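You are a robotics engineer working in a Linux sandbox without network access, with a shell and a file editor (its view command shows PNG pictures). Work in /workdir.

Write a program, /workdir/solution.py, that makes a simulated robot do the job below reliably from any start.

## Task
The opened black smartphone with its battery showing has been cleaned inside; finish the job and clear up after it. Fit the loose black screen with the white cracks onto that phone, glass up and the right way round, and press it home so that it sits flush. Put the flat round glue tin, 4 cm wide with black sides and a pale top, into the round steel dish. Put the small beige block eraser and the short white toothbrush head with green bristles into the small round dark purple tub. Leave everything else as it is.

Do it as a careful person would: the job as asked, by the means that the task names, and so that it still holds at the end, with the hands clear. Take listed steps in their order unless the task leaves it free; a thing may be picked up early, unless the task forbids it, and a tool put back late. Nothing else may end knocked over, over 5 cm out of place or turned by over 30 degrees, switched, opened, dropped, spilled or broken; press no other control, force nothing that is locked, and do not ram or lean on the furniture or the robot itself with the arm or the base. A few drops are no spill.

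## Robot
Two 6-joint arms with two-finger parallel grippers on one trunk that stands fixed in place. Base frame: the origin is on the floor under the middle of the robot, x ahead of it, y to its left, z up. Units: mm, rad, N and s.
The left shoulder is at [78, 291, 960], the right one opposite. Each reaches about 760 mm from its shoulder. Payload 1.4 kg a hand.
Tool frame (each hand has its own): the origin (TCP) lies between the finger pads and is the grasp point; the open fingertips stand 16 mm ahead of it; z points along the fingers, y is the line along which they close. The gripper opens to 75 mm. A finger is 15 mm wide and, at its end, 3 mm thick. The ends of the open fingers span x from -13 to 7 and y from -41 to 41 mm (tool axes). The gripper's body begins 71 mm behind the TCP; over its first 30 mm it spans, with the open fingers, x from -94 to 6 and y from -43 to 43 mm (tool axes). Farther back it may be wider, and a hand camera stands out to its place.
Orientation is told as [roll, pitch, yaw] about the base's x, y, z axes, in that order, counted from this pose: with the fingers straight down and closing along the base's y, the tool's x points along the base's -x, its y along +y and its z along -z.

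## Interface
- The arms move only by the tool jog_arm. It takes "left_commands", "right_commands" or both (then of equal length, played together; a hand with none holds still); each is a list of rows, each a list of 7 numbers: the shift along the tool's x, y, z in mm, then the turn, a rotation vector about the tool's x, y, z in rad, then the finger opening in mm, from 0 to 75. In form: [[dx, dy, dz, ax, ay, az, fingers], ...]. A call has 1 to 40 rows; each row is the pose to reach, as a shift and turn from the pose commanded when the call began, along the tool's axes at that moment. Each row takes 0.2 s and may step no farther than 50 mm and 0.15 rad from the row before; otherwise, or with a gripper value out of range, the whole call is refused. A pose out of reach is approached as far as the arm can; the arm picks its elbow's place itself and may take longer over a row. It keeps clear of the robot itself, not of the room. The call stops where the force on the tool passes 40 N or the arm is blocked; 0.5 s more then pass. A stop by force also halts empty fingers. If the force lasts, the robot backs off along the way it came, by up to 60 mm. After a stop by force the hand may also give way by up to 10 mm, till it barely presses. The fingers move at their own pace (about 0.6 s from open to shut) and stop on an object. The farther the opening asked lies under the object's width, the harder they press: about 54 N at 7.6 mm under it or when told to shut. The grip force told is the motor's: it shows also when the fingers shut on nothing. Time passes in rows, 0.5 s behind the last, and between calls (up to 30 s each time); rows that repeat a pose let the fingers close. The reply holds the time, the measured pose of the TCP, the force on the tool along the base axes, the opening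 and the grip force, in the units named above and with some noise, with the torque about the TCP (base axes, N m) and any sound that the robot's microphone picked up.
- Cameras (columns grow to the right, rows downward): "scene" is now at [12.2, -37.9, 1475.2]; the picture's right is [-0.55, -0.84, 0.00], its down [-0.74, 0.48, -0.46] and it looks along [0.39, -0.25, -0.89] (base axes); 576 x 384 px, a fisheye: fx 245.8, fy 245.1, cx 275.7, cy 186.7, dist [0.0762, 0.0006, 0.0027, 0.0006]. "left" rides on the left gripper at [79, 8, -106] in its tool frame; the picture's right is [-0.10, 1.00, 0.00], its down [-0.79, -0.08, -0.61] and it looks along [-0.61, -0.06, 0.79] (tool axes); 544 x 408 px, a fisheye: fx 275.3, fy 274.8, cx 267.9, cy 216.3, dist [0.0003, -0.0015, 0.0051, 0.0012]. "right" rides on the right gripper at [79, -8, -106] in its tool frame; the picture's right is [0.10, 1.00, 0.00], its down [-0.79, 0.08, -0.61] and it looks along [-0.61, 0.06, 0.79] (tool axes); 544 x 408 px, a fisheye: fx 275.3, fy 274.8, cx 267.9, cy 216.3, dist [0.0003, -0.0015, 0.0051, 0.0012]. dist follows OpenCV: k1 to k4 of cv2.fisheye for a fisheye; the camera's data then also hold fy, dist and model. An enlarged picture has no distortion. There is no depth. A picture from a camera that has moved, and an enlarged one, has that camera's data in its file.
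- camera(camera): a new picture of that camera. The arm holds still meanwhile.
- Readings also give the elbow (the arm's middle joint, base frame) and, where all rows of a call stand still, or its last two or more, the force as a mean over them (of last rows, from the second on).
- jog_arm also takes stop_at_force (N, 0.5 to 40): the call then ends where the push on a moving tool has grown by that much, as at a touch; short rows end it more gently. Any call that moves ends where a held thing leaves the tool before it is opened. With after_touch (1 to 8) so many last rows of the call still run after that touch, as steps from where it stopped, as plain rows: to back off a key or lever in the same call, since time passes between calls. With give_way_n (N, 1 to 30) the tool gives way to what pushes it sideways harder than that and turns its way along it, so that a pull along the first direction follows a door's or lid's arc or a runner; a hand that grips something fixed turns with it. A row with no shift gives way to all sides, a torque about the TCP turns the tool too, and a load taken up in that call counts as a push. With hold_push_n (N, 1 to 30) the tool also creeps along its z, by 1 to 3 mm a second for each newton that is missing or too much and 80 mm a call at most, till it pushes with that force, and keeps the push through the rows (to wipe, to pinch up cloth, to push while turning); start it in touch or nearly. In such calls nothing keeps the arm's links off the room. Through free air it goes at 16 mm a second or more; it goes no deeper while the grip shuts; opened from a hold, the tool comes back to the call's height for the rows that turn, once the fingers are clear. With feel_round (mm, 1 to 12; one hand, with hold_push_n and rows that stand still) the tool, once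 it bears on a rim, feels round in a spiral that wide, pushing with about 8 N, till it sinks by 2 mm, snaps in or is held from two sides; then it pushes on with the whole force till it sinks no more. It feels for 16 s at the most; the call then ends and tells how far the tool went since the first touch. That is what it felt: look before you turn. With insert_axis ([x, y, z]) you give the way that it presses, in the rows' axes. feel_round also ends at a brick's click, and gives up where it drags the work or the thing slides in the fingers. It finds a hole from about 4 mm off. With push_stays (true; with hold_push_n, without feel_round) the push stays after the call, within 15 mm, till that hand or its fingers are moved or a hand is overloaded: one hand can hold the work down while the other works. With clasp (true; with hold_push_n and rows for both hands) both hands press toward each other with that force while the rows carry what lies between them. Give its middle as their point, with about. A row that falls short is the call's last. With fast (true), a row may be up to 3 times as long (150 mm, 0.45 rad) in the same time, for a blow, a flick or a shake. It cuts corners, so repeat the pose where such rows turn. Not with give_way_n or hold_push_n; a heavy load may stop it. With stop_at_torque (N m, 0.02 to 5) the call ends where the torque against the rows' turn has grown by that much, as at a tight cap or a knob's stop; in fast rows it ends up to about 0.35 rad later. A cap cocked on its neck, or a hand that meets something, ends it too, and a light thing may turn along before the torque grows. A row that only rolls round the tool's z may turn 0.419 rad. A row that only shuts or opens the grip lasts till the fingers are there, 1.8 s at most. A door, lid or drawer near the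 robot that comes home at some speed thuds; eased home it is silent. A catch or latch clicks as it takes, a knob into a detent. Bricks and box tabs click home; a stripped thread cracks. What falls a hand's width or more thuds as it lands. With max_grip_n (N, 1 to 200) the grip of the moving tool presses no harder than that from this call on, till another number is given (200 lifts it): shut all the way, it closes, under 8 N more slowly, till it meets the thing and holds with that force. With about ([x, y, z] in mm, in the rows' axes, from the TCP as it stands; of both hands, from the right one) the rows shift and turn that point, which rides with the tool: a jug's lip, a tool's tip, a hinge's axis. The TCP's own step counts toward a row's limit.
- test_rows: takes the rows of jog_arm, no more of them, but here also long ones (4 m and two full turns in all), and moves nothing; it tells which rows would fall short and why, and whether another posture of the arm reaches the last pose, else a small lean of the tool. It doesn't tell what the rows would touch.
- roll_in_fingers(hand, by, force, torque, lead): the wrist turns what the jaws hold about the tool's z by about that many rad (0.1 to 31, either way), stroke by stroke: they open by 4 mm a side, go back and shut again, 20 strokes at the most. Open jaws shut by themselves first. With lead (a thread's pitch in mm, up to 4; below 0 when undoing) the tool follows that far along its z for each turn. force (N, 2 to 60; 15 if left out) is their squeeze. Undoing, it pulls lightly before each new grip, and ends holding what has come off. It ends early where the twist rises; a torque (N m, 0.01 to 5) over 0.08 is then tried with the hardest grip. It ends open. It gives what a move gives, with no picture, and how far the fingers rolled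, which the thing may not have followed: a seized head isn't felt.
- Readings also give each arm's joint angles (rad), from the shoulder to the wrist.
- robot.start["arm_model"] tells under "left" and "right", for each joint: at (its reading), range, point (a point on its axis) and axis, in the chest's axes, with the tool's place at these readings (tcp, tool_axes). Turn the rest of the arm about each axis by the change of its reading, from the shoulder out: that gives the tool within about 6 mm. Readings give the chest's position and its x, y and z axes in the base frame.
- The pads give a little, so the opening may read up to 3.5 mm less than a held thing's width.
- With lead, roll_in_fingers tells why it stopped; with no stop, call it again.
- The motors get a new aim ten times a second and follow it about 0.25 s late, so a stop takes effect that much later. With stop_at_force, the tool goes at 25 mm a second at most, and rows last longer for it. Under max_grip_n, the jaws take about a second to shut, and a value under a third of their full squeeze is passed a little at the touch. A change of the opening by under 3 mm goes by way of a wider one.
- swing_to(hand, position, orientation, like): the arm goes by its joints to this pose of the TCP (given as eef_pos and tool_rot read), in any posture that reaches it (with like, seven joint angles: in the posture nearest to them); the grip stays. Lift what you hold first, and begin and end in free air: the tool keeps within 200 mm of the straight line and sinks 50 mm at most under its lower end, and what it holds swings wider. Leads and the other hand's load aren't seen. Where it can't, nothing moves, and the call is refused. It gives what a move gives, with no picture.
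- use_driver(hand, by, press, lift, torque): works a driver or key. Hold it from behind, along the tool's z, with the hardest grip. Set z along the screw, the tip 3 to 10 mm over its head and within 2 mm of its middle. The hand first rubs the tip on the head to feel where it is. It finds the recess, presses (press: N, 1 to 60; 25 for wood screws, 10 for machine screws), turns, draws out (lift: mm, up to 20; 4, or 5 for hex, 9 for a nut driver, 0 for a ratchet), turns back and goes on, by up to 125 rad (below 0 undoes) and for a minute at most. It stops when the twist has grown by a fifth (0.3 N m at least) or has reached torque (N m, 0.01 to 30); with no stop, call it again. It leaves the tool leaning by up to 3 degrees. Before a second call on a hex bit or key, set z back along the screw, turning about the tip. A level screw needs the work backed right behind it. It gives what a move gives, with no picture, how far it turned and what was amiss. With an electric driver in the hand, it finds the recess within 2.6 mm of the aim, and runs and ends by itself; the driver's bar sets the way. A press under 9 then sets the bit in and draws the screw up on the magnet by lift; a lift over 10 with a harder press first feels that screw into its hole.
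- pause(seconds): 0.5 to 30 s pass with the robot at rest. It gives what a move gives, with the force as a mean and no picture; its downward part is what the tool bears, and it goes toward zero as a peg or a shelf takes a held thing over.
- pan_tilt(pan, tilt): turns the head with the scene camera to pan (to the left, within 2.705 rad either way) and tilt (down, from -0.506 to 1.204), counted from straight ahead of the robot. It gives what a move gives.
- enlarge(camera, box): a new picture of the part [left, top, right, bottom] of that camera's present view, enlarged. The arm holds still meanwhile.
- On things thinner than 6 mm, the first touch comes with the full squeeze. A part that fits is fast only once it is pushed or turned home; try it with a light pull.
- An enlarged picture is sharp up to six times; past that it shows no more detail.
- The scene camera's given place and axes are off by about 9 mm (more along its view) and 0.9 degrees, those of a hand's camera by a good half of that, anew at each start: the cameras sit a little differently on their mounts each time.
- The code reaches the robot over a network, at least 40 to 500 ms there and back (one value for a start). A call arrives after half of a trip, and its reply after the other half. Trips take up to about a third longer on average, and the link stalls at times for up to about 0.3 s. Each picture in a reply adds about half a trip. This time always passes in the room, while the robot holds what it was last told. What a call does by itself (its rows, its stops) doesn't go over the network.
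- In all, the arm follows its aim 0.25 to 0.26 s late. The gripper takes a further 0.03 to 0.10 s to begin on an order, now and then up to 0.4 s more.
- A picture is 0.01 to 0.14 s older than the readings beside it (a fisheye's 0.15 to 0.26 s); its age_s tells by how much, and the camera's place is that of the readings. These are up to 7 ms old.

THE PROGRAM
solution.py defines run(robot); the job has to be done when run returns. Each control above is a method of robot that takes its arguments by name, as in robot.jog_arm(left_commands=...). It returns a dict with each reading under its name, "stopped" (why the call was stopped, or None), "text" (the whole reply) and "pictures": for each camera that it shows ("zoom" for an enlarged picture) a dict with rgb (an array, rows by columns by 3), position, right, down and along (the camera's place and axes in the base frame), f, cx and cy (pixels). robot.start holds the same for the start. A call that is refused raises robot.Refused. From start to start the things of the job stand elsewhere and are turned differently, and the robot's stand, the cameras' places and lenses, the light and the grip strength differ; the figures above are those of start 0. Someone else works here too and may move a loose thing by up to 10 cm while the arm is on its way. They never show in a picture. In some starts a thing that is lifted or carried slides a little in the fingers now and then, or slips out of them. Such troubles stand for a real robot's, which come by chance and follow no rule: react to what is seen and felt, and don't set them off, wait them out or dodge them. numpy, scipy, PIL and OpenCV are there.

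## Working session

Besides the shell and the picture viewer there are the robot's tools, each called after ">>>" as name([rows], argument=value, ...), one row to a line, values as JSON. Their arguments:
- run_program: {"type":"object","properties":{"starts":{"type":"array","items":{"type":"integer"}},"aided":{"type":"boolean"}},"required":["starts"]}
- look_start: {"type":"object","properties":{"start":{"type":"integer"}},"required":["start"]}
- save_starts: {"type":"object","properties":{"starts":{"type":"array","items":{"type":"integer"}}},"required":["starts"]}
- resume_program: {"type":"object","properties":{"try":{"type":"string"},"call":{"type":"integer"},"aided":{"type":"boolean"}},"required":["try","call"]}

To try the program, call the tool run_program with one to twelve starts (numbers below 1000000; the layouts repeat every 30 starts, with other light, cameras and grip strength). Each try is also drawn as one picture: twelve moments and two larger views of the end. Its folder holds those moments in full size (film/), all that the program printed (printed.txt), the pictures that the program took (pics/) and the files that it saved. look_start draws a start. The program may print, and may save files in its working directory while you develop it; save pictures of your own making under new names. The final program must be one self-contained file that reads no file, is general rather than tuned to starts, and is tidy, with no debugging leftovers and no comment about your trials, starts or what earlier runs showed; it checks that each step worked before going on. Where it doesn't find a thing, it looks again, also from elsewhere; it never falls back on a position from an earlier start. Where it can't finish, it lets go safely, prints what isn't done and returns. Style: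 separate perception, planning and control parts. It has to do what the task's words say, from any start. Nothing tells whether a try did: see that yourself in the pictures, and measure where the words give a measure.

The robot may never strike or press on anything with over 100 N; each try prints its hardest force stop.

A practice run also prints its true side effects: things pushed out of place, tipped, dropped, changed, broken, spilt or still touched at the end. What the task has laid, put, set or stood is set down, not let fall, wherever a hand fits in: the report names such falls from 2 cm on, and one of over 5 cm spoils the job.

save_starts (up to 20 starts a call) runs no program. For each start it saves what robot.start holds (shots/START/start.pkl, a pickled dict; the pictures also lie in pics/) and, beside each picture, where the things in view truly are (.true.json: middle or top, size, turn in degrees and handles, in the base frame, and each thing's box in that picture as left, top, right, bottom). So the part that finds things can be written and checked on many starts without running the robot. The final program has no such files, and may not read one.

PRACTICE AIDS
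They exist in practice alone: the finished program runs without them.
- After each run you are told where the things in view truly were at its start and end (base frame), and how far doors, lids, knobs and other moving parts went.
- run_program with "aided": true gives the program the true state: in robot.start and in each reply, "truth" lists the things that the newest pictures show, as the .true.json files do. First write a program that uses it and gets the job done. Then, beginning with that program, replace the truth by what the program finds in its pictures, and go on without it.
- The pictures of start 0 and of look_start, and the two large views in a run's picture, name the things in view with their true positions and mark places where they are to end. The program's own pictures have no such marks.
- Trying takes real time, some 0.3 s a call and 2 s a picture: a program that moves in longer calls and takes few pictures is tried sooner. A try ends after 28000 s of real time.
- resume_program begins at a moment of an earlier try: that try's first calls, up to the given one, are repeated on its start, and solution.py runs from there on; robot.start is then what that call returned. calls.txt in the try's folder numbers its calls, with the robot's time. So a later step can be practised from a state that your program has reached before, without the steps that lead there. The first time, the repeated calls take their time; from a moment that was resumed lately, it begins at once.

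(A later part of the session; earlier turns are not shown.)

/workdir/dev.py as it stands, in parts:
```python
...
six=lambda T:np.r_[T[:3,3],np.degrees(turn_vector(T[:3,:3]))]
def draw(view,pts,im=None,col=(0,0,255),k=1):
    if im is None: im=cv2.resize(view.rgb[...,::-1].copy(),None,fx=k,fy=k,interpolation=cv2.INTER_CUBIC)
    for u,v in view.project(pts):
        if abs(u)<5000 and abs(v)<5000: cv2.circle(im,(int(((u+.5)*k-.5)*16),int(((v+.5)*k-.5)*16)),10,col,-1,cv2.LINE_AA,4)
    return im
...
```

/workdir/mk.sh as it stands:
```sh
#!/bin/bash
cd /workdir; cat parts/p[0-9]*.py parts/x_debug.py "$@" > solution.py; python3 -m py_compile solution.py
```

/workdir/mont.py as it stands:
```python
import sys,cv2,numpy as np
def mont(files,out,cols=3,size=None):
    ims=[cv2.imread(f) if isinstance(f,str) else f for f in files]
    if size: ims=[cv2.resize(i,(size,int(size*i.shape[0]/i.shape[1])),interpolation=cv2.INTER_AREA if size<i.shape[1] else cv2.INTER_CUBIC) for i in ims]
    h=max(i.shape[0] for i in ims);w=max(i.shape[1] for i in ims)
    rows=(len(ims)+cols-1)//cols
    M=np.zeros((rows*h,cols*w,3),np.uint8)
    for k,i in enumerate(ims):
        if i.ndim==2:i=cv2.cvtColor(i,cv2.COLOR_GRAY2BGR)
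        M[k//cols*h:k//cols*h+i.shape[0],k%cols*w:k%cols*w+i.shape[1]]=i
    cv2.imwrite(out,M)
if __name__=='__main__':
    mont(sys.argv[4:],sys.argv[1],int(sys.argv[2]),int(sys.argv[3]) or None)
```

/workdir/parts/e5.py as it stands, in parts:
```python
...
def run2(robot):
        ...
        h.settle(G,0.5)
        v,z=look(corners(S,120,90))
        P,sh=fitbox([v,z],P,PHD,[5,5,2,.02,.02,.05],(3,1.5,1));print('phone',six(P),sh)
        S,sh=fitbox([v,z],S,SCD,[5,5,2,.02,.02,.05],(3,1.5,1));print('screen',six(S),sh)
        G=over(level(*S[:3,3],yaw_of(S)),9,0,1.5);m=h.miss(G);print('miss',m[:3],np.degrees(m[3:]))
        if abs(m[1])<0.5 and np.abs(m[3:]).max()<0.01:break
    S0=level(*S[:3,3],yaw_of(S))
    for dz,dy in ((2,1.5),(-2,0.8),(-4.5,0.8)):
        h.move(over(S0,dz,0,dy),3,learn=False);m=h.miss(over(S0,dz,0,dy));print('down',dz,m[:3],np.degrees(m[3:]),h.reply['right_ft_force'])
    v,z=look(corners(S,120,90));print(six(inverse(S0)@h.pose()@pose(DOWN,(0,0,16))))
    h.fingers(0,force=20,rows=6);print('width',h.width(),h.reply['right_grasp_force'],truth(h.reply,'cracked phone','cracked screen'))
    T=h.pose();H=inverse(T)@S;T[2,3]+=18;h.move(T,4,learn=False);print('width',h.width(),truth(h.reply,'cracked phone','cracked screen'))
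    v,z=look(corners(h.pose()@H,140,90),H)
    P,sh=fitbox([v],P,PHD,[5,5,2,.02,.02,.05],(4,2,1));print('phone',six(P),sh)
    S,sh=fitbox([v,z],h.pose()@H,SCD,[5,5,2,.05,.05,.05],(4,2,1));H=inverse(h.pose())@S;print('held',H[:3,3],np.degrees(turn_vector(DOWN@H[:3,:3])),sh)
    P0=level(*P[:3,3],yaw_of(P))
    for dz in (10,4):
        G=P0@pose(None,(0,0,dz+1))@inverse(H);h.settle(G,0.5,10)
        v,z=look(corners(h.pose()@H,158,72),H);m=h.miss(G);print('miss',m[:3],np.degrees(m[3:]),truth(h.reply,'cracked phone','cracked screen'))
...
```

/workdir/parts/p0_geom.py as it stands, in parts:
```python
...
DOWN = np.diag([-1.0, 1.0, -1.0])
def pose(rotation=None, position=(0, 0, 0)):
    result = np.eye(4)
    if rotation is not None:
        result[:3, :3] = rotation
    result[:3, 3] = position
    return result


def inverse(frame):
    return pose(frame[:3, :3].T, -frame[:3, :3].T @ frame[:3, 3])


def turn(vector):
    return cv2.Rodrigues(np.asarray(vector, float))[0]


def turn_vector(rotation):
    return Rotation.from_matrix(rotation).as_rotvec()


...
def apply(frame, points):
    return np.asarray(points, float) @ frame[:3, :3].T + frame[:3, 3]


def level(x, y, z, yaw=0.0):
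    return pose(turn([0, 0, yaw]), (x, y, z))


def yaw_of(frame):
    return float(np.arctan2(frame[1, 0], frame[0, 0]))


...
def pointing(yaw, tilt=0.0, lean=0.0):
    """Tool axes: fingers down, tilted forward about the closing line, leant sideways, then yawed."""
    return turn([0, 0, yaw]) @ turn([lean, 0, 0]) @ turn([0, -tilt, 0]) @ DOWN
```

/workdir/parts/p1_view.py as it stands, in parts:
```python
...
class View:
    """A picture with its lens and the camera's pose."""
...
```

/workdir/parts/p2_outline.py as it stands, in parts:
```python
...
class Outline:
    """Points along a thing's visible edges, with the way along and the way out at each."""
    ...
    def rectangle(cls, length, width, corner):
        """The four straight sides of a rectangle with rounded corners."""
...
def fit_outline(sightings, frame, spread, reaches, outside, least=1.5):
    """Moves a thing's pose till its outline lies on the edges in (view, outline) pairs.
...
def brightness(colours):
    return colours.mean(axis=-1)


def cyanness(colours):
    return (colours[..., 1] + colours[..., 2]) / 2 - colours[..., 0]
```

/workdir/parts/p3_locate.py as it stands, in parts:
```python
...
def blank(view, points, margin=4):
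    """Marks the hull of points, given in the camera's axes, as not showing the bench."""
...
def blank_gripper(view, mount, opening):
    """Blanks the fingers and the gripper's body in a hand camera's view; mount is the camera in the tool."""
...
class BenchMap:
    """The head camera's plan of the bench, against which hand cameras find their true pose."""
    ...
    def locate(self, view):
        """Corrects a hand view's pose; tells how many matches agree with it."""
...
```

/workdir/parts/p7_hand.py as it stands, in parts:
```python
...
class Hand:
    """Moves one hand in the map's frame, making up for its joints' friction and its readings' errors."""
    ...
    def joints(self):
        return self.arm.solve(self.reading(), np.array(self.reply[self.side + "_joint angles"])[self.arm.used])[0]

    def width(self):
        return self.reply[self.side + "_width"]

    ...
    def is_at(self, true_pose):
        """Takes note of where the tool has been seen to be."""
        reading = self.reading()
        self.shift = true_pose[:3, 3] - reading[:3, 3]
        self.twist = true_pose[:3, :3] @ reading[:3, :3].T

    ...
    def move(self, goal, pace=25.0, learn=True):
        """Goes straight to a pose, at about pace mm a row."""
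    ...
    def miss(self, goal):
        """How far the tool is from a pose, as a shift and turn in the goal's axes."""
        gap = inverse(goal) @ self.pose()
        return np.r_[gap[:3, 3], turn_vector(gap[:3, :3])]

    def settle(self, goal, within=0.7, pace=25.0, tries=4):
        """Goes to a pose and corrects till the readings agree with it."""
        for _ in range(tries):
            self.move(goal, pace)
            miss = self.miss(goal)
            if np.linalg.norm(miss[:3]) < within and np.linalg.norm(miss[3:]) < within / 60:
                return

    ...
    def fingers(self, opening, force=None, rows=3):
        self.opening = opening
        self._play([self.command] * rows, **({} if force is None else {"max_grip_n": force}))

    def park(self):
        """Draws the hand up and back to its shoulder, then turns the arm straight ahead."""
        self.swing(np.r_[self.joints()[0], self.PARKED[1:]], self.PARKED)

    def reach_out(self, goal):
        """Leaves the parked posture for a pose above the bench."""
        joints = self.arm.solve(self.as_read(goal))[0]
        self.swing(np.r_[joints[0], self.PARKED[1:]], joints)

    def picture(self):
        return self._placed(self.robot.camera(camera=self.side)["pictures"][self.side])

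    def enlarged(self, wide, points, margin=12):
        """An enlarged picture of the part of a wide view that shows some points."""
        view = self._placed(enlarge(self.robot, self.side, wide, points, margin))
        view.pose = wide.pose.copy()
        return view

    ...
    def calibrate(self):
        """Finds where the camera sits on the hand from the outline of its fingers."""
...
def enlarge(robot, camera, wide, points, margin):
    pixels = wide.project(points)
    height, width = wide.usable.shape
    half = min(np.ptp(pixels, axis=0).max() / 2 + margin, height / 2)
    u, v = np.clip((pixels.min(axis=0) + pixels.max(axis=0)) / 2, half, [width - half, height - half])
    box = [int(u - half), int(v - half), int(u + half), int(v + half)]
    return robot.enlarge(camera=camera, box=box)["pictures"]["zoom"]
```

View /workdir/v/a.png

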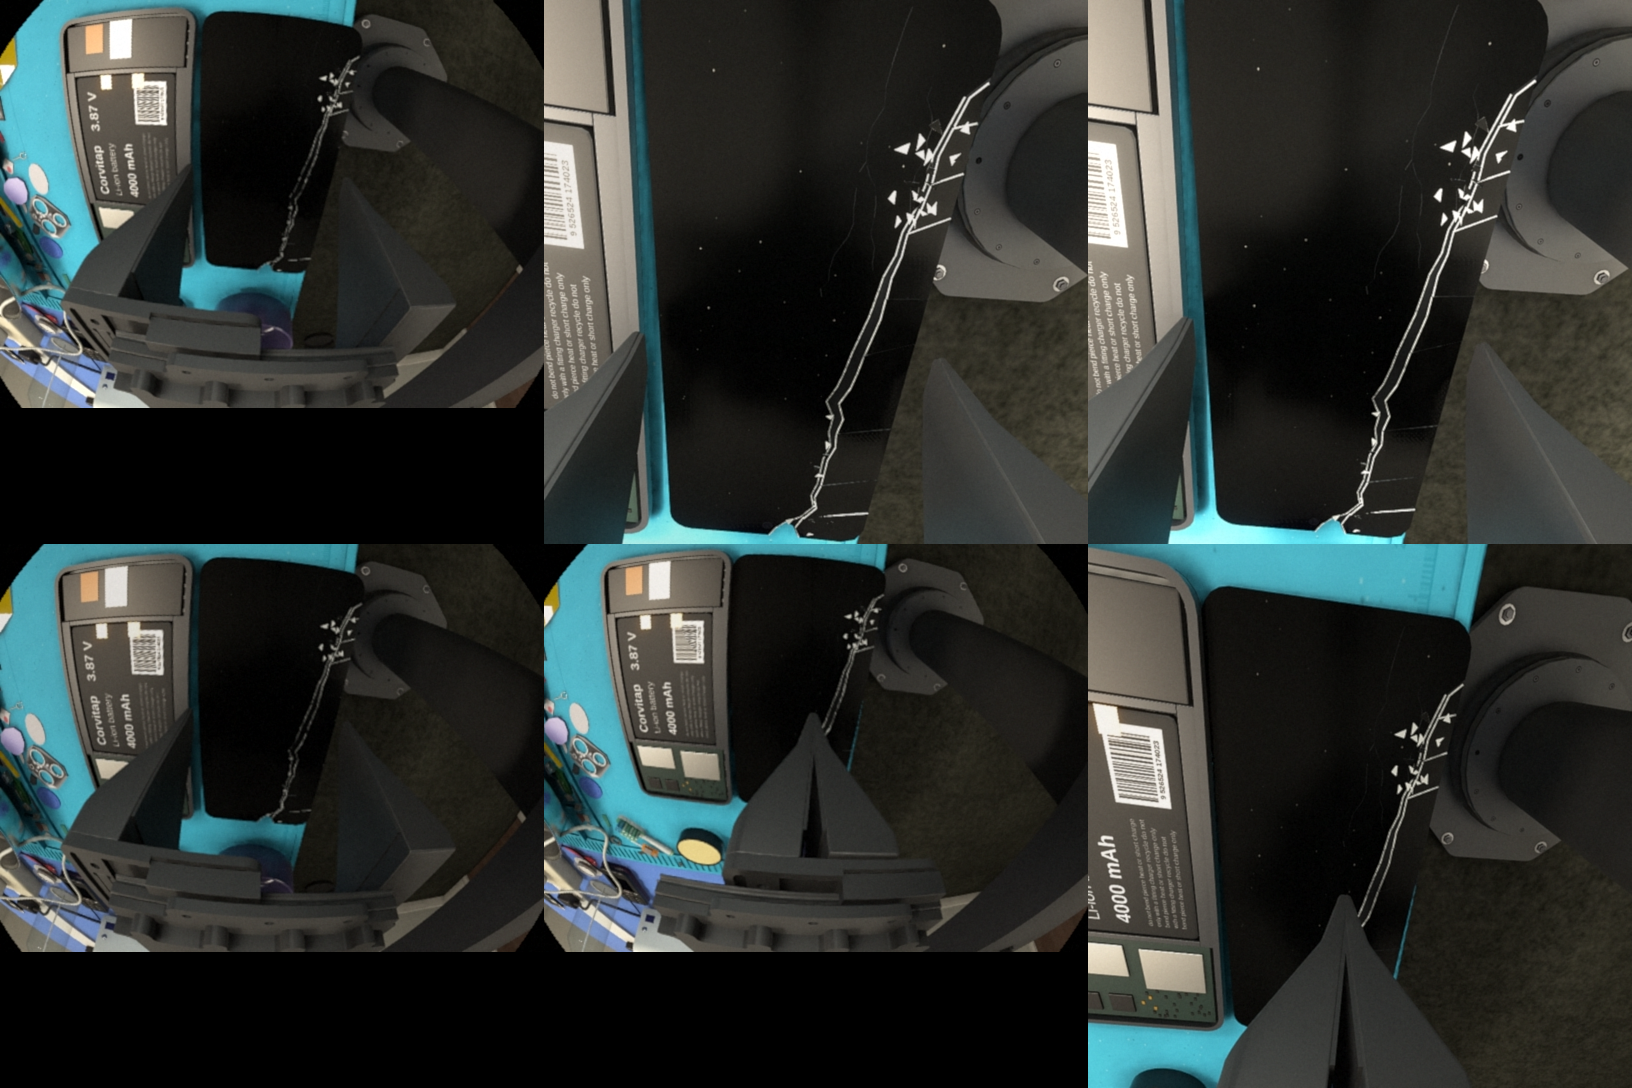

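View /workdir/v/b.png

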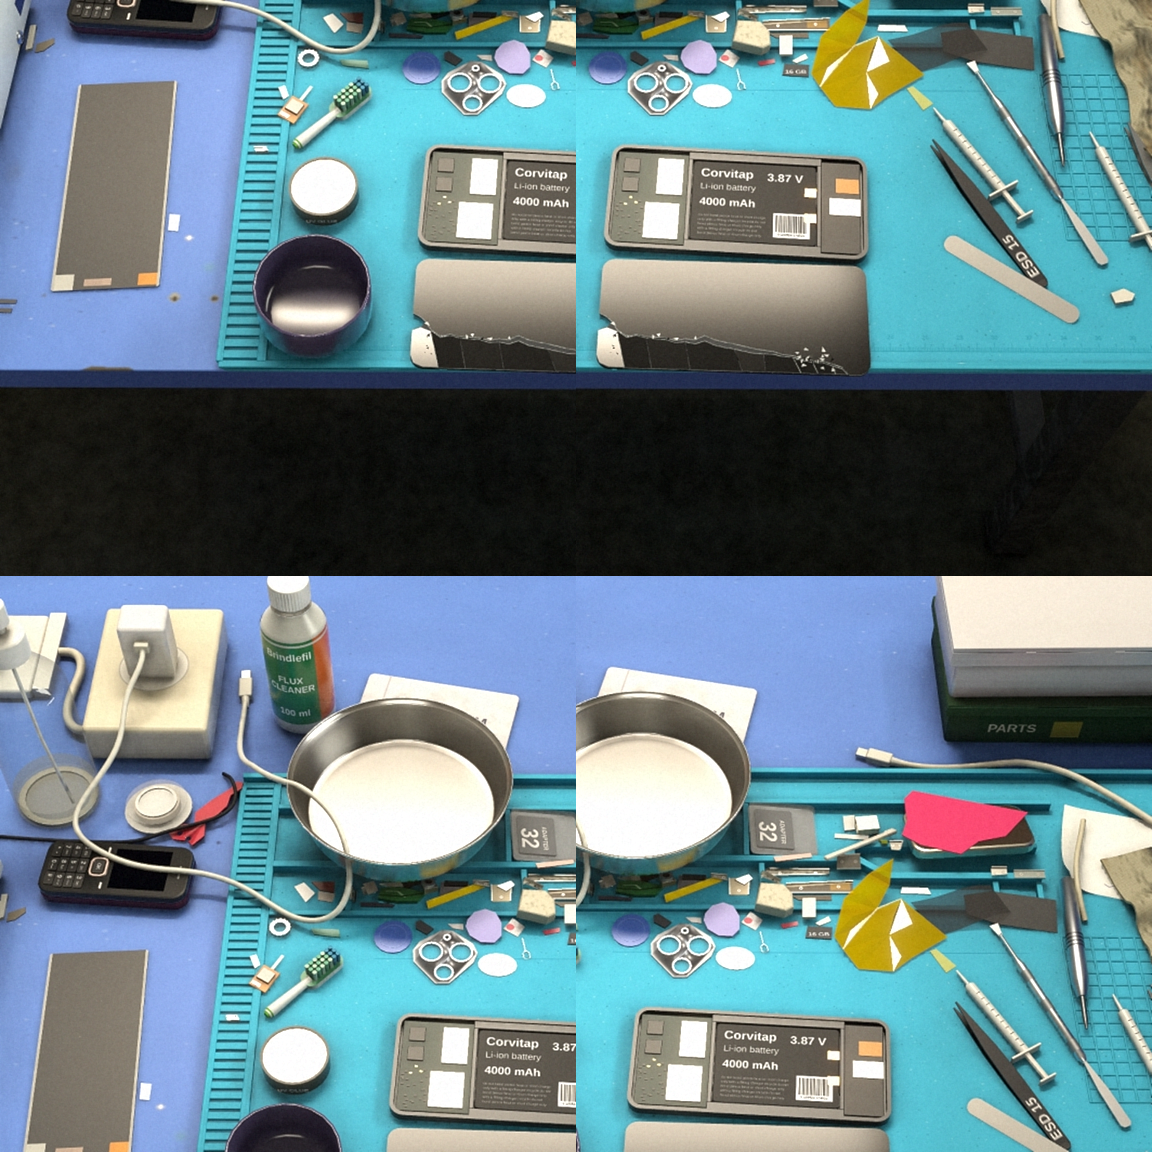

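```bash
cd /workdir; P=runs/010_start0/pics; python3 mont.py v/a.png 3 544 $P/081_right.png $P/082_zoom.png $P/083_zoom.png $P/084_zoom.png $P/085_zoom.png $P/086_zoom.png; python3 - <<E
import json
t=json.load(open('shots/0/pics/000_scene.true.json')) if __import__('os').path.exists('shots/0/pics/000_scene.true.json') else None
import glob;print(glob.glob('shots/0/*'),glob.glob('shots/0/pics/*'))
if t:
    for x in (t if isinstance(t,list) else t.get('things',t)):
        print(x)
E
```

```text
['shots/0/start.pkl', 'shots/0/pics'] ['shots/0/pics/000_scene.png', 'shots/0/pics/000_left.json', 'shots/0/pics/000_left.png', 'shots/0/pics/000_scene.json', 'shots/0/pics/000_scene.true.json', 'shots/0/pics/000_right.true.json', 'shots/0/pics/000_right.png', 'shots/0/pics/000_left.true.json', 'shots/0/pics/000_right.json']
{'name': 'cracked phone', 'centre': [459.0, -44.0, 766.0], 'size': [158.0, 72.0, 7.0], 'yaw': -93.0, 'tilt': 0, 'foot_top_z': [763.0, 770.0], 'box': [177, 166, 226, 203]}
{'name': 'UV glue tin', 'centre': [465.0, 95.0, 768.0], 'size': [42.0, 42.0, 11.0], 'yaw': -90.0, 'tilt': 0, 'foot_top_z': [763.0, 774.0], 'box': [156, 196, 170, 209]}
{'name': 'screw dish', 'top': [658.0, 35.0, 784.0], 'size': [94.0, 94.0], 'yaw': -90.0}
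{'name': 'rubber eraser', 'centre': [581.0, -55.0, 773.0], 'size': [25.0, 22.0, 9.0], 'yaw': -90.0, 'tilt': 7, 'foot_top_z': [767.0, 779.0], 'box': [185, 152, 194, 159]}
{'name': 'screw tub', 'centre': [386.0, 94.0, 781.0], 'size': [66.0, 66.0, 32.0], 'yaw': 5.0, 'tilt': 2, 'foot_top_z': [763.0, 799.0], 'box': [159, 209, 183, 233]}
{'name': 'toothbrush head', 'centre': [523.0, 94.0, 769.0], 'size': [63.0, 14.0, 13.0], 'yaw': -43.0, 'tilt': 0, 'foot_top_z': [763.0, 776.0], 'box': [154, 181, 163, 199]}
{'name': 'tape wad', 'centre': [391.0, 292.0, 761.0], 'size': [11.0, 23.0, 2.0], 'yaw': -90.0, 'tilt': 0, 'foot_top_z': [760.0, 762.0]}
{'name': 'abrasive pad', 'centre': [408.0, -363.0, 767.0], 'size': [54.0, 46.0, 2.0], 'yaw': -91.0, 'tilt': 1, 'foot_top_z': [765.0, 768.0], 'box': [280, 147, 297, 156]}
{'name': 'data plug', 'centre': [391.0, -330.0, 768.0], 'size': [30.0, 15.0, 7.0], 'yaw': 165.0, 'tilt': 10, 'foot_top_z': [763.0, 773.0]}
{'name': 'backlight panel', 'centre': [476.0, 225.0, 761.0], 'size': [150.0, 64.0, 2.0], 'yaw': -177.0, 'tilt': 0, 'foot_top_z': [760.0, 762.0], 'box': [116, 198, 147, 244]}
{'name': 'glue crumb', 'centre': [397.0, -269.0, 764.0], 'size': [14.0, 9.0, 3.0], 'yaw': -90.0, 'tilt': 0, 'foot_top_z': [763.0, 766.0]}
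{'name': 'laminator power switch', 'centre': [347.0, 425.0, 809.0], 'handles': [[344.0, 425.0, 809.0]], 'moves': 'turns', 'axis': [0.0, 1.0, 0.0], 'pivot': [351.0, 425.0, 810.0], 'now': -12.0, 'shut_open': [-12.0, 12.0], 'box': [79, 277, 87, 283]}
{'name': 'back film', 'centre': [469.0, -346.0, 766.0], 'size': [44.0, 63.0, 1.0], 'yaw': -90.0, 'tilt': 0, 'foot_top_z': [765.0, 766.0], 'box': [272, 140, 282, 149]}
{'name': 'cracked screen', 'centre': [383.0, -40.0, 765.0], 'size': [156.0, 70.0, 2.0], 'yaw': -92.0, 'tilt': 1, 'foot_top_z': [763.0, 767.0], 'box': [185, 183, 236, 223]}
{'name': 'flux syringe plunger', 'centre': [437.0, -290.0, 766.0], 'handles': [[416.0, -296.0, 767.0]], 'moves': 'slides', 'axis': [0.96, 0.28, -0.01], 'now': 0.0, 'shut_open': [0.0, 19.0]}
{'name': 'steel tweezers arm', 'centre': [463.0, -308.0, 767.0], 'moves': 'turns', 'axis': [0.28, -0.96, 0.0], 'pivot': [425.0, -319.0, 765.0], 'now': 3.0, 'shut_open': [3.0, 0.0], 'box': [257, 139, 277, 155]}
```

View /workdir/v/a.png

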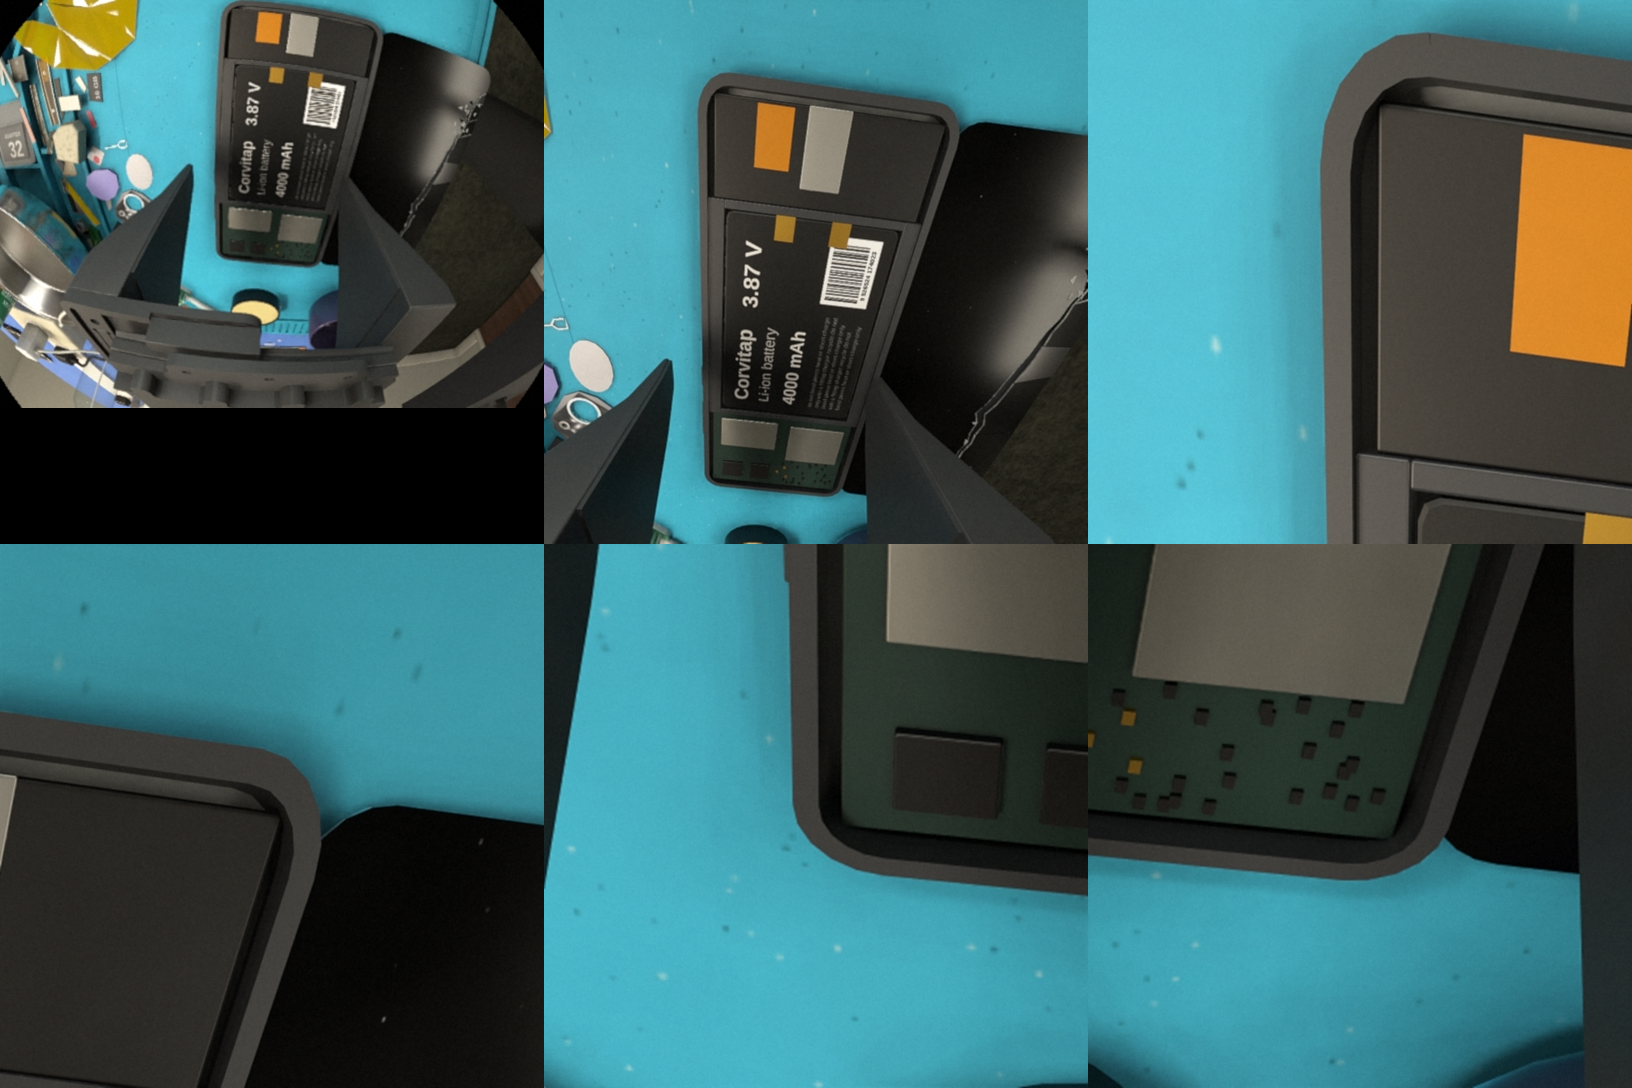

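```bash
cd /workdir; python3 - <<E
from dev import *
P='runs/010_start0/pics/'
ims=[]
for f in ('048_zoom','054_zoom'):
    im=cv2.imread(P+f+'.png');g=(255*(im/255.)**0.6).astype(np.uint8)
    ims.append(cv2.resize(g[260:400,40:180],None,fx=5,fy=5,interpolation=cv2.INTER_CUBIC))
mont(ims,'v/a.png',2)
print(open(P+'054_zoom.json').read())
E
sed -n 38,48p runs/010_start0/calls.txt; python3 mont.py v/b.png 2 0 runs/010_start0/film/07_67s.png runs/010_start0/film/08_86s.png
```

```text
{"position": [387.8, -123.2, 895.5], "right": [-0.9985, -0.0126, 0.0533], "down": [0.021, 0.8098, 0.5864], "along": [-0.0506, 0.5866, -0.8083], "f": 500.8, "cx": 246.1, "cy": 416.3, "age_s": 0.191}
38 63.2 s camera
39 63.8 s enlarge
40 66.6 s jog_arm
41 68.2 s jog_arm
42 70.1 s jog_arm
43 70.5 s camera
44 70.9 s enlarge
45 78.6 s jog_arm
46 80.8 s jog_arm
47 81.2 s camera
48 81.7 s enlarge
```

View /workdir/v/a.png

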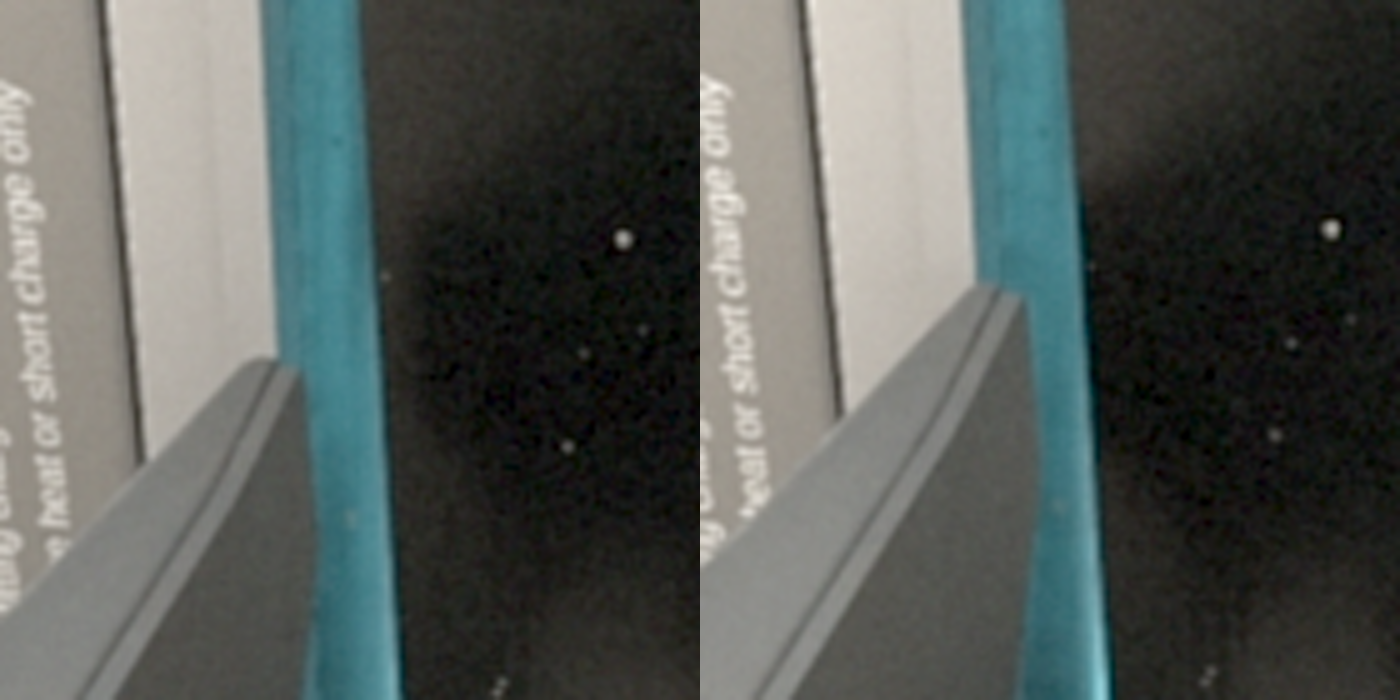

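```bash
cd /workdir
cat > t8.py <<'E'
from dev import *
import json
R='runs/010_start0/pics/'
def load(n):
    d=json.load(open(R+n+'.json'));d['rgb']=cv2.imread(R+n+'.png')[...,::-1].copy();return View(d)
looks=[('025_right','026_zoom'),('032_right','033_zoom'),('039_right','040_zoom'),('047_right','048_zoom'),('053_right','054_zoom')]
mount=None
out=lambda c: cyanness(c)+0.0*brightness(c)
ims=[]
for a,b in looks:
    v,z=load(a),load(b)
    M=pose(np.array([[.1,1,0],[-.79,.08,-.61],[-.61,.06,.79]]).T,(68.69,-6.75,-103.44));M[:3,:3]=Rotation.from_matrix(M[:3,:3]).as_matrix()
    for w in(v,z):blank_gripper(w,M,75)
    shift=np.array([-4.2,14.3,-4.6]);tw=turn(np.radians([1.4,-2.85,3.15]))
    T=v.pose@inverse(pose(M[:3,:3],(79,-8,-106)));T=pose(tw@T[:3,:3],T[:3,3]+shift);v.pose=z.pose=T@M
    P=level(454.5,-37,767,np.radians(86.6))
    for W in (72,71,70.5):
        o=Outline.rectangle(158,W,11)
        P1,sh=fit_outline([(v,o),(z,o)],P,np.array([5,5,5,.05,.05,.05]),(6,3,1.5,1),cyanness)
        print(a,W,six(P1),round(sh,2))
    im=draw(v,apply(P1,o.points),k=2)
    S=level(377.2,-33,764,np.radians(88.4))
    o=Outline.rectangle(156,70,11)
    S1,sh=fit_outline([(v,o),(z,o)],S,np.array([5,5,5,.05,.05,.05]),(4,2,1.5,1),brightness)
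    print('   screen',six(inverse(P1)@S1),sh)
    ims.append(draw(v,apply(S1,o.points),im,(0,255,0),2)[:600,100:800])
mont(ims[::4],'v/a.png',2)
E
python3 t8.py
```

```text
025_right 72 [454.491 -38.733 767.647  -1.19   -1.877  86.369] 1.0
025_right 71 [453.557 -41.548 771.376   0.022  -0.895  86.411] 1.0
025_right 70.5 [453.192 -42.365 772.608  -0.049  -0.974  86.416] 1.0
   screen [ 3.881 74.491 -5.296  1.796  3.491  1.641] 0.7529411764705882
032_right 72 [452.577 -36.701 768.873  -0.239  -0.732  86.487] 1.0
032_right 71 [451.849 -36.594 770.115  -0.583  -1.056  86.483] 1.0
032_right 70.5 [451.484 -36.54  770.737  -0.76   -1.219  86.481] 1.0
   screen [-0.771 74.385 -3.89   2.947  0.346  1.814] 0.8401015228426396
039_right 72 [452.462 -36.677 768.53   -0.162  -0.504  86.598] 1.0
039_right 71 [451.713 -36.532 769.813  -0.482  -0.813  86.596] 1.0
039_right 70.5 [451.336 -36.458 770.463  -0.643  -0.957  86.591] 1.0
   screen [-0.801 74.269 -4.432  2.715  0.359  1.808] 0.8106796116504854
047_right 72 [452.881 -36.856 768.959  -0.194  -0.684  86.528] 0.98
047_right 71 [452.13  -36.71  770.221  -0.508  -0.985  86.525] 0.98
047_right 70.5 [451.724 -36.627 770.924  -0.618  -1.098  86.526] 0.99
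   screen [-0.796 74.273 -4.284  2.836  0.389  1.815] 0.8276699029126213
053_right 72 [452.62  -36.383 768.173  -0.084  -0.654  86.535] 0.98
053_right 71 [451.858 -36.23  769.42   -0.374  -0.923  86.527] 0.99
053_right 70.5 [451.478 -36.154 770.042  -0.523  -1.061  86.523] 0.99
   screen [-0.851 74.402 -4.284  2.8    0.389  1.792] 0.8422330097087378
```

View /workdir/v/a.png

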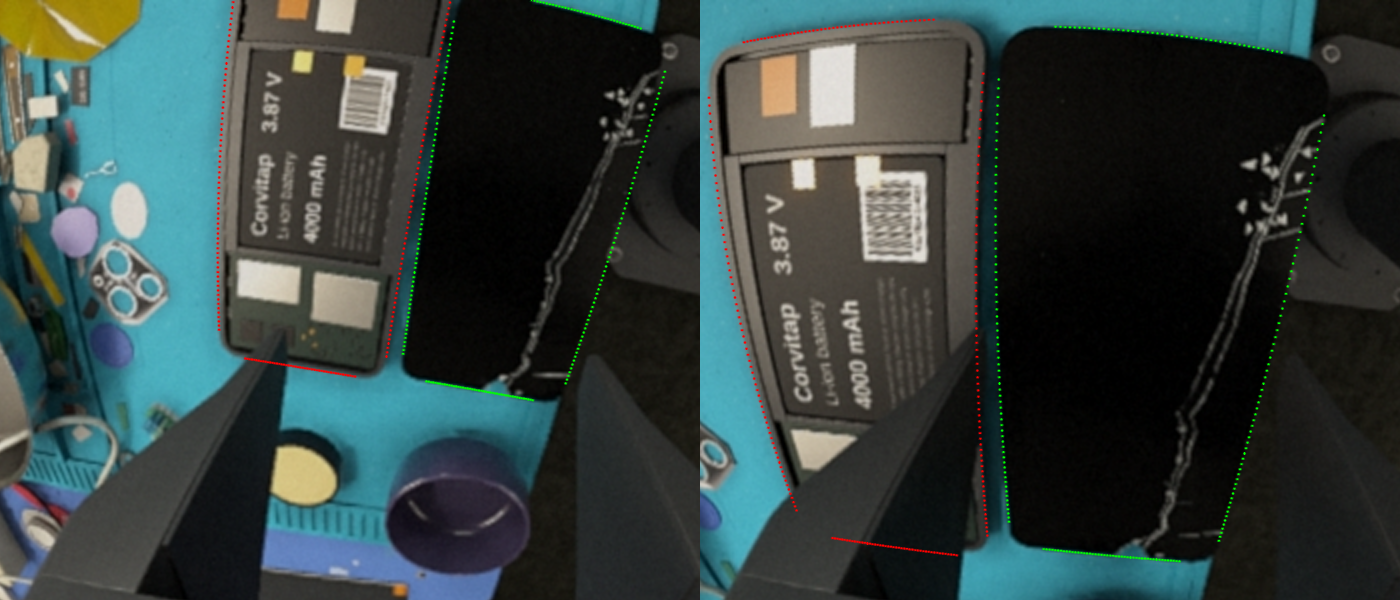

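```bash
cd /workdir; cat > parts/x_debug.py <<'E'


import pickle
np.set_printoptions(precision=2,suppress=True,linewidth=200)
LOG=[];JOINTS=[]
def _plain(a):
    if isinstance(a,View): return {'_view':{k:(v.copy() if hasattr(v,'copy') else v) for k,v in a.__dict__.items()}}
    if isinstance(a,(list,tuple)): return [_plain(x) for x in a]
    if isinstance(a,dict): return {k:_plain(x) for k,x in a.items()}
    if isinstance(a,np.ndarray): return a.copy()
    if isinstance(a,(str,int,float,bool,type(None),np.generic)): return a
    return None
def KEEP(*a):
    LOG.append(_plain(a))
def TRACE(h):
    r=h.reply
    JOINTS.append((h.side,h.command.copy(),h.joints(),h.sag.copy(),r[h.side+'_ft_force']))
    extra=[l for l in r['text'].split('\n') if not l.startswith(('clock','left_','right_','chest','head pan')) and 'joints allow' not in l]
    if extra or r['stopped']: print('!!',r['clock'],r['stopped'],extra)
def DUMP():
    pickle.dump((LOG,JOINTS),open('log.pkl','wb'))
def six(T): return np.r_[T[:3,3],np.degrees(turn_vector(T[:3,:3]))]
def truth(r,*names):
    return [(t['name'][-6:],t.get('centre'),t.get('yaw'),t.get('tilt'),t.get('foot_top_z')) for t in r.get('truth',[]) if t['name'] in names]
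E
cat >> dev.py <<'E'
def _back(a):
    if isinstance(a,dict) and '_view' in a:
        v=View.__new__(View);v.__dict__.update(a['_view']);return v
    if isinstance(a,list): return [_back(x) for x in a]
    if isinstance(a,dict): return {k:_back(x) for k,x in a.items()}
    return a
def getlog(run):
    L,J=pickle.load(open(glob.glob('/workdir/runs/%s*/log.pkl'%run)[0],'rb'));return _back(L),J
def bgr(v,g=1.0):
    a=np.clip(v.rgb,0,255)[...,::-1]
    return (255*(a/255.)**g).astype(np.uint8)
E
cat > parts/e6.py <<'E'
PO=Outline.rectangle(158,71.2,11);SO=Outline.rectangle(156,70,11)
def fitbox(vs,P,o,spread,reaches,f=cyanness):
    return fit_outline([(v,o) for v in vs],P,np.array(spread),reaches,f)
def corners(P,L,W): return apply(P,[(a*L/2,b*W/2,0) for a in(-1,1) for b in(-1,1)])
def run(robot):
    try: run2(robot)
    finally: DUMP()
def run2(robot):
    import copy
    hands={s:Hand(robot,s) for s in ('left','right')}
    for h in hands.values():
        T=h.pose();T[0,3]=min(T[0,3],200);h.move(T);h.park();print('calib',h.calibrate(),h.mount[:3,3])
    robot.pan_tilt(pan=0.0,tilt=1.0)
    r=robot.camera(camera='scene');wide=View(r['pictures']['scene'])
    tr={t['name']:t for t in r['truth']}
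    tiles=[View(enlarge(robot,'scene',wide,[X],50)) for X in [(400,110,763),(400,-110,763),(610,110,763),(610,-110,763)]]
    c=tr['cracked phone']['centre']
    P,sh=fitbox(tiles,level(c[0],c[1],770,np.radians(87)),PO,[15,15,1e-3,1e-5,1e-5,.1],(25,18,10,5,2))
    KEEP('tiles',tiles);print('phone',six(P),sh)
    M=BenchMap(tiles,(510,0),(230,260))
    S=level(P[0,3]-75,P[1,3]+4,766,yaw_of(P)+0.03)
    h=hands['right'];st={'P':P}
    TR=lambda:truth(h.reply,'cracked phone','cracked screen')
    def look(pts,held=None,usemap=False):
        v=h.picture();z=h.enlarged(v,pts)
        for w in (v,z):
            blank_gripper(w,h.mount,h.width())
        vs=[copy.deepcopy(w) for w in (v,z)]
        if held is not None:
            for u in vs: blank(u,apply(inverse(h.mount)@held,[(a*80,b*36.5,0) for a in(-1,1) for b in(-1,1)]),1)
        if usemap:
            n=M.locate(vs[0]);vs[1].pose=vs[0].pose
        P1,sh=fitbox(vs,st['P'],PO,[5,5,5,.03,.03,.05],(8,4,1.5,1) if usemap else (3,1.5,1))
        if usemap: st['P']=level(*P1[:2,3],770,yaw_of(P1))
        v.pose=z.pose=st['P']@inverse(P1)@vs[0].pose
        h.is_at(v.pose@inverse(h.mount));KEEP('look',v,z,h.pose(),st['P'],h.reply.get('truth'))
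        print('  look',round(sh,2),'shift',h.shift,'twist',np.degrees(turn_vector(h.twist)))
        return v,z
    def over(F,dz,dx=0,dy=0,tilt=0):
        return F@pose(pointing(0,tilt),(dx,dy,dz+16))
    def tip(F): return six(inverse(F)@h.pose()@pose(DOWN,(0,0,16)))
    h.reach_out(over(st['P'],60,30,35))
    look(np.vstack([corners(P,158,72),corners(S,156,70)]),usemap=True)
    for dx,dy,dz,tilt in ((30,-20,40,0),(60,90,50,0.0),(-20,35,50,0.3),(20,35,25,0)):
        h.settle(over(st['P'],dz,dx,dy,tilt),2)
        v,z=look(np.vstack([corners(P,158,72),corners(S,156,70)]),usemap=True)
        S,sh=fitbox([v,z],S,SO,[5,5,2,.03,.03,.05],(6,3,1.5,1),brightness);print('screen',six(inverse(st['P'])@S),sh)
    h.fingers(66)
    for i in range(3):
        S0=level(*S[:2,3],770,yaw_of(S))
        h.settle(over(S0,4),0.5)
        v,z=look(corners(S,120,90))
        S,sh=fitbox([v,z],S,SO,[5,5,2,.02,.02,.05],(3,1.5,1),brightness);print('screen',six(inverse(st['P'])@S),sh)
        S0=level(*S[:2,3],770,yaw_of(S))
        m=h.miss(over(S0,4));print('tip',tip(S0))
        if abs(m[1])<0.8 and np.abs(m[3:]).max()<0.01:break
    for dz in (-2,-5,-9):
        h.move(over(S0,dz),3,learn=False);print('down',dz,tip(S0),h.reply['right_ft_force'])
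    look(corners(S,120,90));print('on glass',tip(S0))
    h.settle(over(S0,-2),0.5,3,2);print('up',tip(S0))
    h.fingers(75);look(corners(S,120,90));print('opened',tip(S0),TR())
    for dz in (-6,-10,-13):
        h.move(over(S0,dz),3,learn=False);print('down',dz,tip(S0),h.reply['right_ft_force'])
    v,z=look(corners(S,120,90));print('on mat',tip(S0),TR())
    h.fingers(0,force=20,rows=6);print('width',h.width(),h.reply['right_grasp_force'],TR())
    v,z=look(corners(S,120,90));print('shut',tip(S0))
    S,sh=fitbox([v,z],S,SO,[5,5,2,.02,.02,.05],(4,1.5,1),brightness)
    T=h.pose();H=inverse(T)@S;T[2,3]+=18;h.move(T,4,learn=False);print('width',h.width(),TR())
    v,z=look(corners(h.pose()@H,140,90),H)
    S,sh=fitbox([v,z],h.pose()@H,SO,[5,5,2,.05,.05,.05],(4,2,1),brightness);H=inverse(h.pose())@S;print('held',H[:3,3],np.degrees(turn_vector(DOWN@H[:3,:3])),sh)
    g=hands['left'];c=S[:3,3]
    try:
        g.reach_out(pose(pointing(-1.2,0.2),(c[0]-130,c[1]+190,900)))
        g.move(pose(pointing(-0.9,0.9),(c[0]-110,c[1]+130,760)))
        w=g.picture();KEEP('side',w,g.enlarged(w,corners(S,156,70),30),g.enlarged(w,corners(S,156,70)[2:],20))
        g.move(pose(pointing(-1.2,0.2),(c[0]-130,c[1]+190,900)))
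    except Exception as e: print('side',repr(e))
    g.park()
    P0=st['P']
    for dz in (12,6):
        G=P0@pose(None,(0,0,dz))@inverse(H);h.settle(G,0.5,10)
        v=h.picture();z=h.enlarged(v,corners(h.pose()@H,158,72));KEEP('above',v,z,h.pose(),H,[h.enlarged(v,apply(h.pose()@H,[(-72,b*30,0)]),36) for b in(-1,1)])
        print('rel',six(inverse(P0)@h.pose()@H),TR())
    for dz in (3,0,-3):
        G=P0@pose(None,(0,0,dz))@inverse(H);h.move(G,3,learn=False);print('down',dz,six(inverse(P0)@h.pose()@H),h.reply['right_ft_force'],TR())
    v=h.picture();KEEP('down',v,h.enlarged(v,corners(P0,158,72)),[h.enlarged(v,apply(P0,[(-72,b*30,0)]),36) for b in(-1,1)])
    h.fingers(75,rows=4);print('open',TR())
    T=h.pose();T[2,3]+=15;h.move(T,4,learn=False)
    v=h.picture();print(TR())
    KEEP('after',v,h.enlarged(v,corners(P0,158,72)),[h.enlarged(v,apply(P0,[(a*72,b*30,0)]),36) for a in (-1,1) for b in(-1,1)])
E
./mk.sh parts/e6.py
```

```text
(no output)
```

>>> run_program(starts=[0], aided=true)

```text
start 0: the program crashed; ended at 41 s after 21 calls; force stops 0; side effects: none; picture: runs/011_start0/film.png
truly, at the start (base frame, mm): cracked phone middle [459.0, -44.0, 766.0], turned -93.0 degrees; UV glue tin middle [465.0, 95.0, 768.0], turned -90.0 degrees; screw dish top [658.0, 35.0, 784.0], turned -90.0 degrees; rubber eraser middle [581.0, -55.0, 773.0], turned -90.0 degrees; screw tub middle [386.0, 94.0, 781.0], turned 5.0 degrees; toothbrush head middle [523.0, 94.0, 769.0], turned -43.0 degrees; tape wad middle [391.0, 292.0, 761.0], turned -90.0 degrees; abrasive pad middle [408.0, -363.0, 767.0], turned -91.0 degrees; data plug middle [391.0, -330.0, 768.0], turned 165.0 degrees; backlight panel middle [476.0, 225.0, 761.0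], turned -177.0 degrees; glue crumb middle [397.0, -269.0, 764.0], turned -90.0 degrees; laminator power switch middle [347.0, 425.0, 809.0], turned to -12.0 degrees (shut -12.0, open 12.0); back film middle [469.0, -346.0, 766.0], turned -90.0 degrees; cracked screen middle [383.0, -40.0, 765.0], turned -92.0 degrees; flux syringe plunger middle [437.0, -290.0, 766.0], slid to 0.0 (shut 0.0, open 19.0); steel tweezers arm middle [463.0, -308.0, 767.0], turned to 3.0 degrees (shut 3.0, open 0.0)
truly, at the end (base frame, mm): cracked phone middle [459.0, -44.0, 766.0], turned -93.0 degrees; UV glue tin middle [465.0, 95.0, 768.0], turned -90.0 degrees; screw dish top [658.0, 35.0, 784.0], turned -90.0 degrees; rubber eraser middle [581.0, -55.0, 773.0], turned -90.0 degrees; screw tub middle [386.0, 94.0, 781.0], turned 5.0 degrees; toothbrush head middle [523.0, 94.0, 769.0], turned -43.0 degrees; cracked screen middle [383.0, -40.0, 765.0], turned -92.0 degrees; phone battery middle [458.0, -54.0, 766.0], turned -93.0 degrees; plastic disc middle [541.0, -30.0, 763.0], turned -90.0 degrees; camera bezel middle [547.0, 4.0, 764.0], turned -90.0 degrees; eject pin middle [554.0, -47.0, 763.0], turned 100.0 degrees; round pry pick middle [563.0, 38.0, 764.0], turned -90.0 degrees; plastic shim middle [570.0, 18.0, 764.0], turned -90.0 degrees; plastic pry disc middle [570.0, -21.0, 766.0], turned -90.0 degrees; pull tab middle [571.0, -2.0, 763.0], turned -90.0 degrees; side key middle [497.0, 137.0, 766.0], turned -90.0 degrees
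truly, parts that move: laminator power switch turns from -12 (shut) to 12 (open) degrees: -12 at the start, -12 to -12 on the way, -12 at the end; flux syringe plunger slides from 0 (shut) to 19 (open) mm: 0 at the start, 0 to 0 on the way, 0 at the end; steel tweezers arm turns from 3 (shut) to 0 (open) degrees: 3 at the start, 3 to 3 on the way, 3 at the end; laminator lid turns from 0 (shut) to 100 (open) degrees: -0 at the start, -0 to -0 on the way, -0 at the end; laminator start button slides from 0 (shut) to 2 (open) mm: -0 at the start, -0 to -0 on the way, -0 at the end
calib 0.9150141643059491 [  80.37    4.39 -105.71]
calib 0.9072463768115943 [  68.69   -6.75 -103.44]
phone [458.39 -36.06 770.    -0.    -0.    86.38] 0.564
  look 1.0 shift [-0.22 15.96 -4.66] twist [ 1.16 -2.35  3.46]
Traceback (most recent call last):
  File "solution.py", line 667, in run
    try: run2(robot)
         ~~~~^^^^^^^
  File "solution.py", line 706, in run2
    h.settle(over(st['P'],dz,dx,dy,tilt),2)
    ~~~~~~~~^^^^^^^^^^^^^^^^^^^^^^^^^^^^^^^
  File "solution.py", line 575, in settle
    self.move(goal, pace)
    ~~~~~~~~~^^^^^^^^^^^^
  File "solution.py", line 563, in move
    raise Halted("out of reach")
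<run_path>.Halted: out of reach
```

```bash
cd /workdir; sed -i 's/((30,-20,40,0),(60,90,50,0.0),(-20,35,50,0.3),(20,35,25,0))/((-10,-10,40,0),(40,90,50,0.0),(-20,35,50,0.3),(20,35,25,0))/' parts/e6.py; ./mk.sh parts/e6.py
```

```text
(no output)
```

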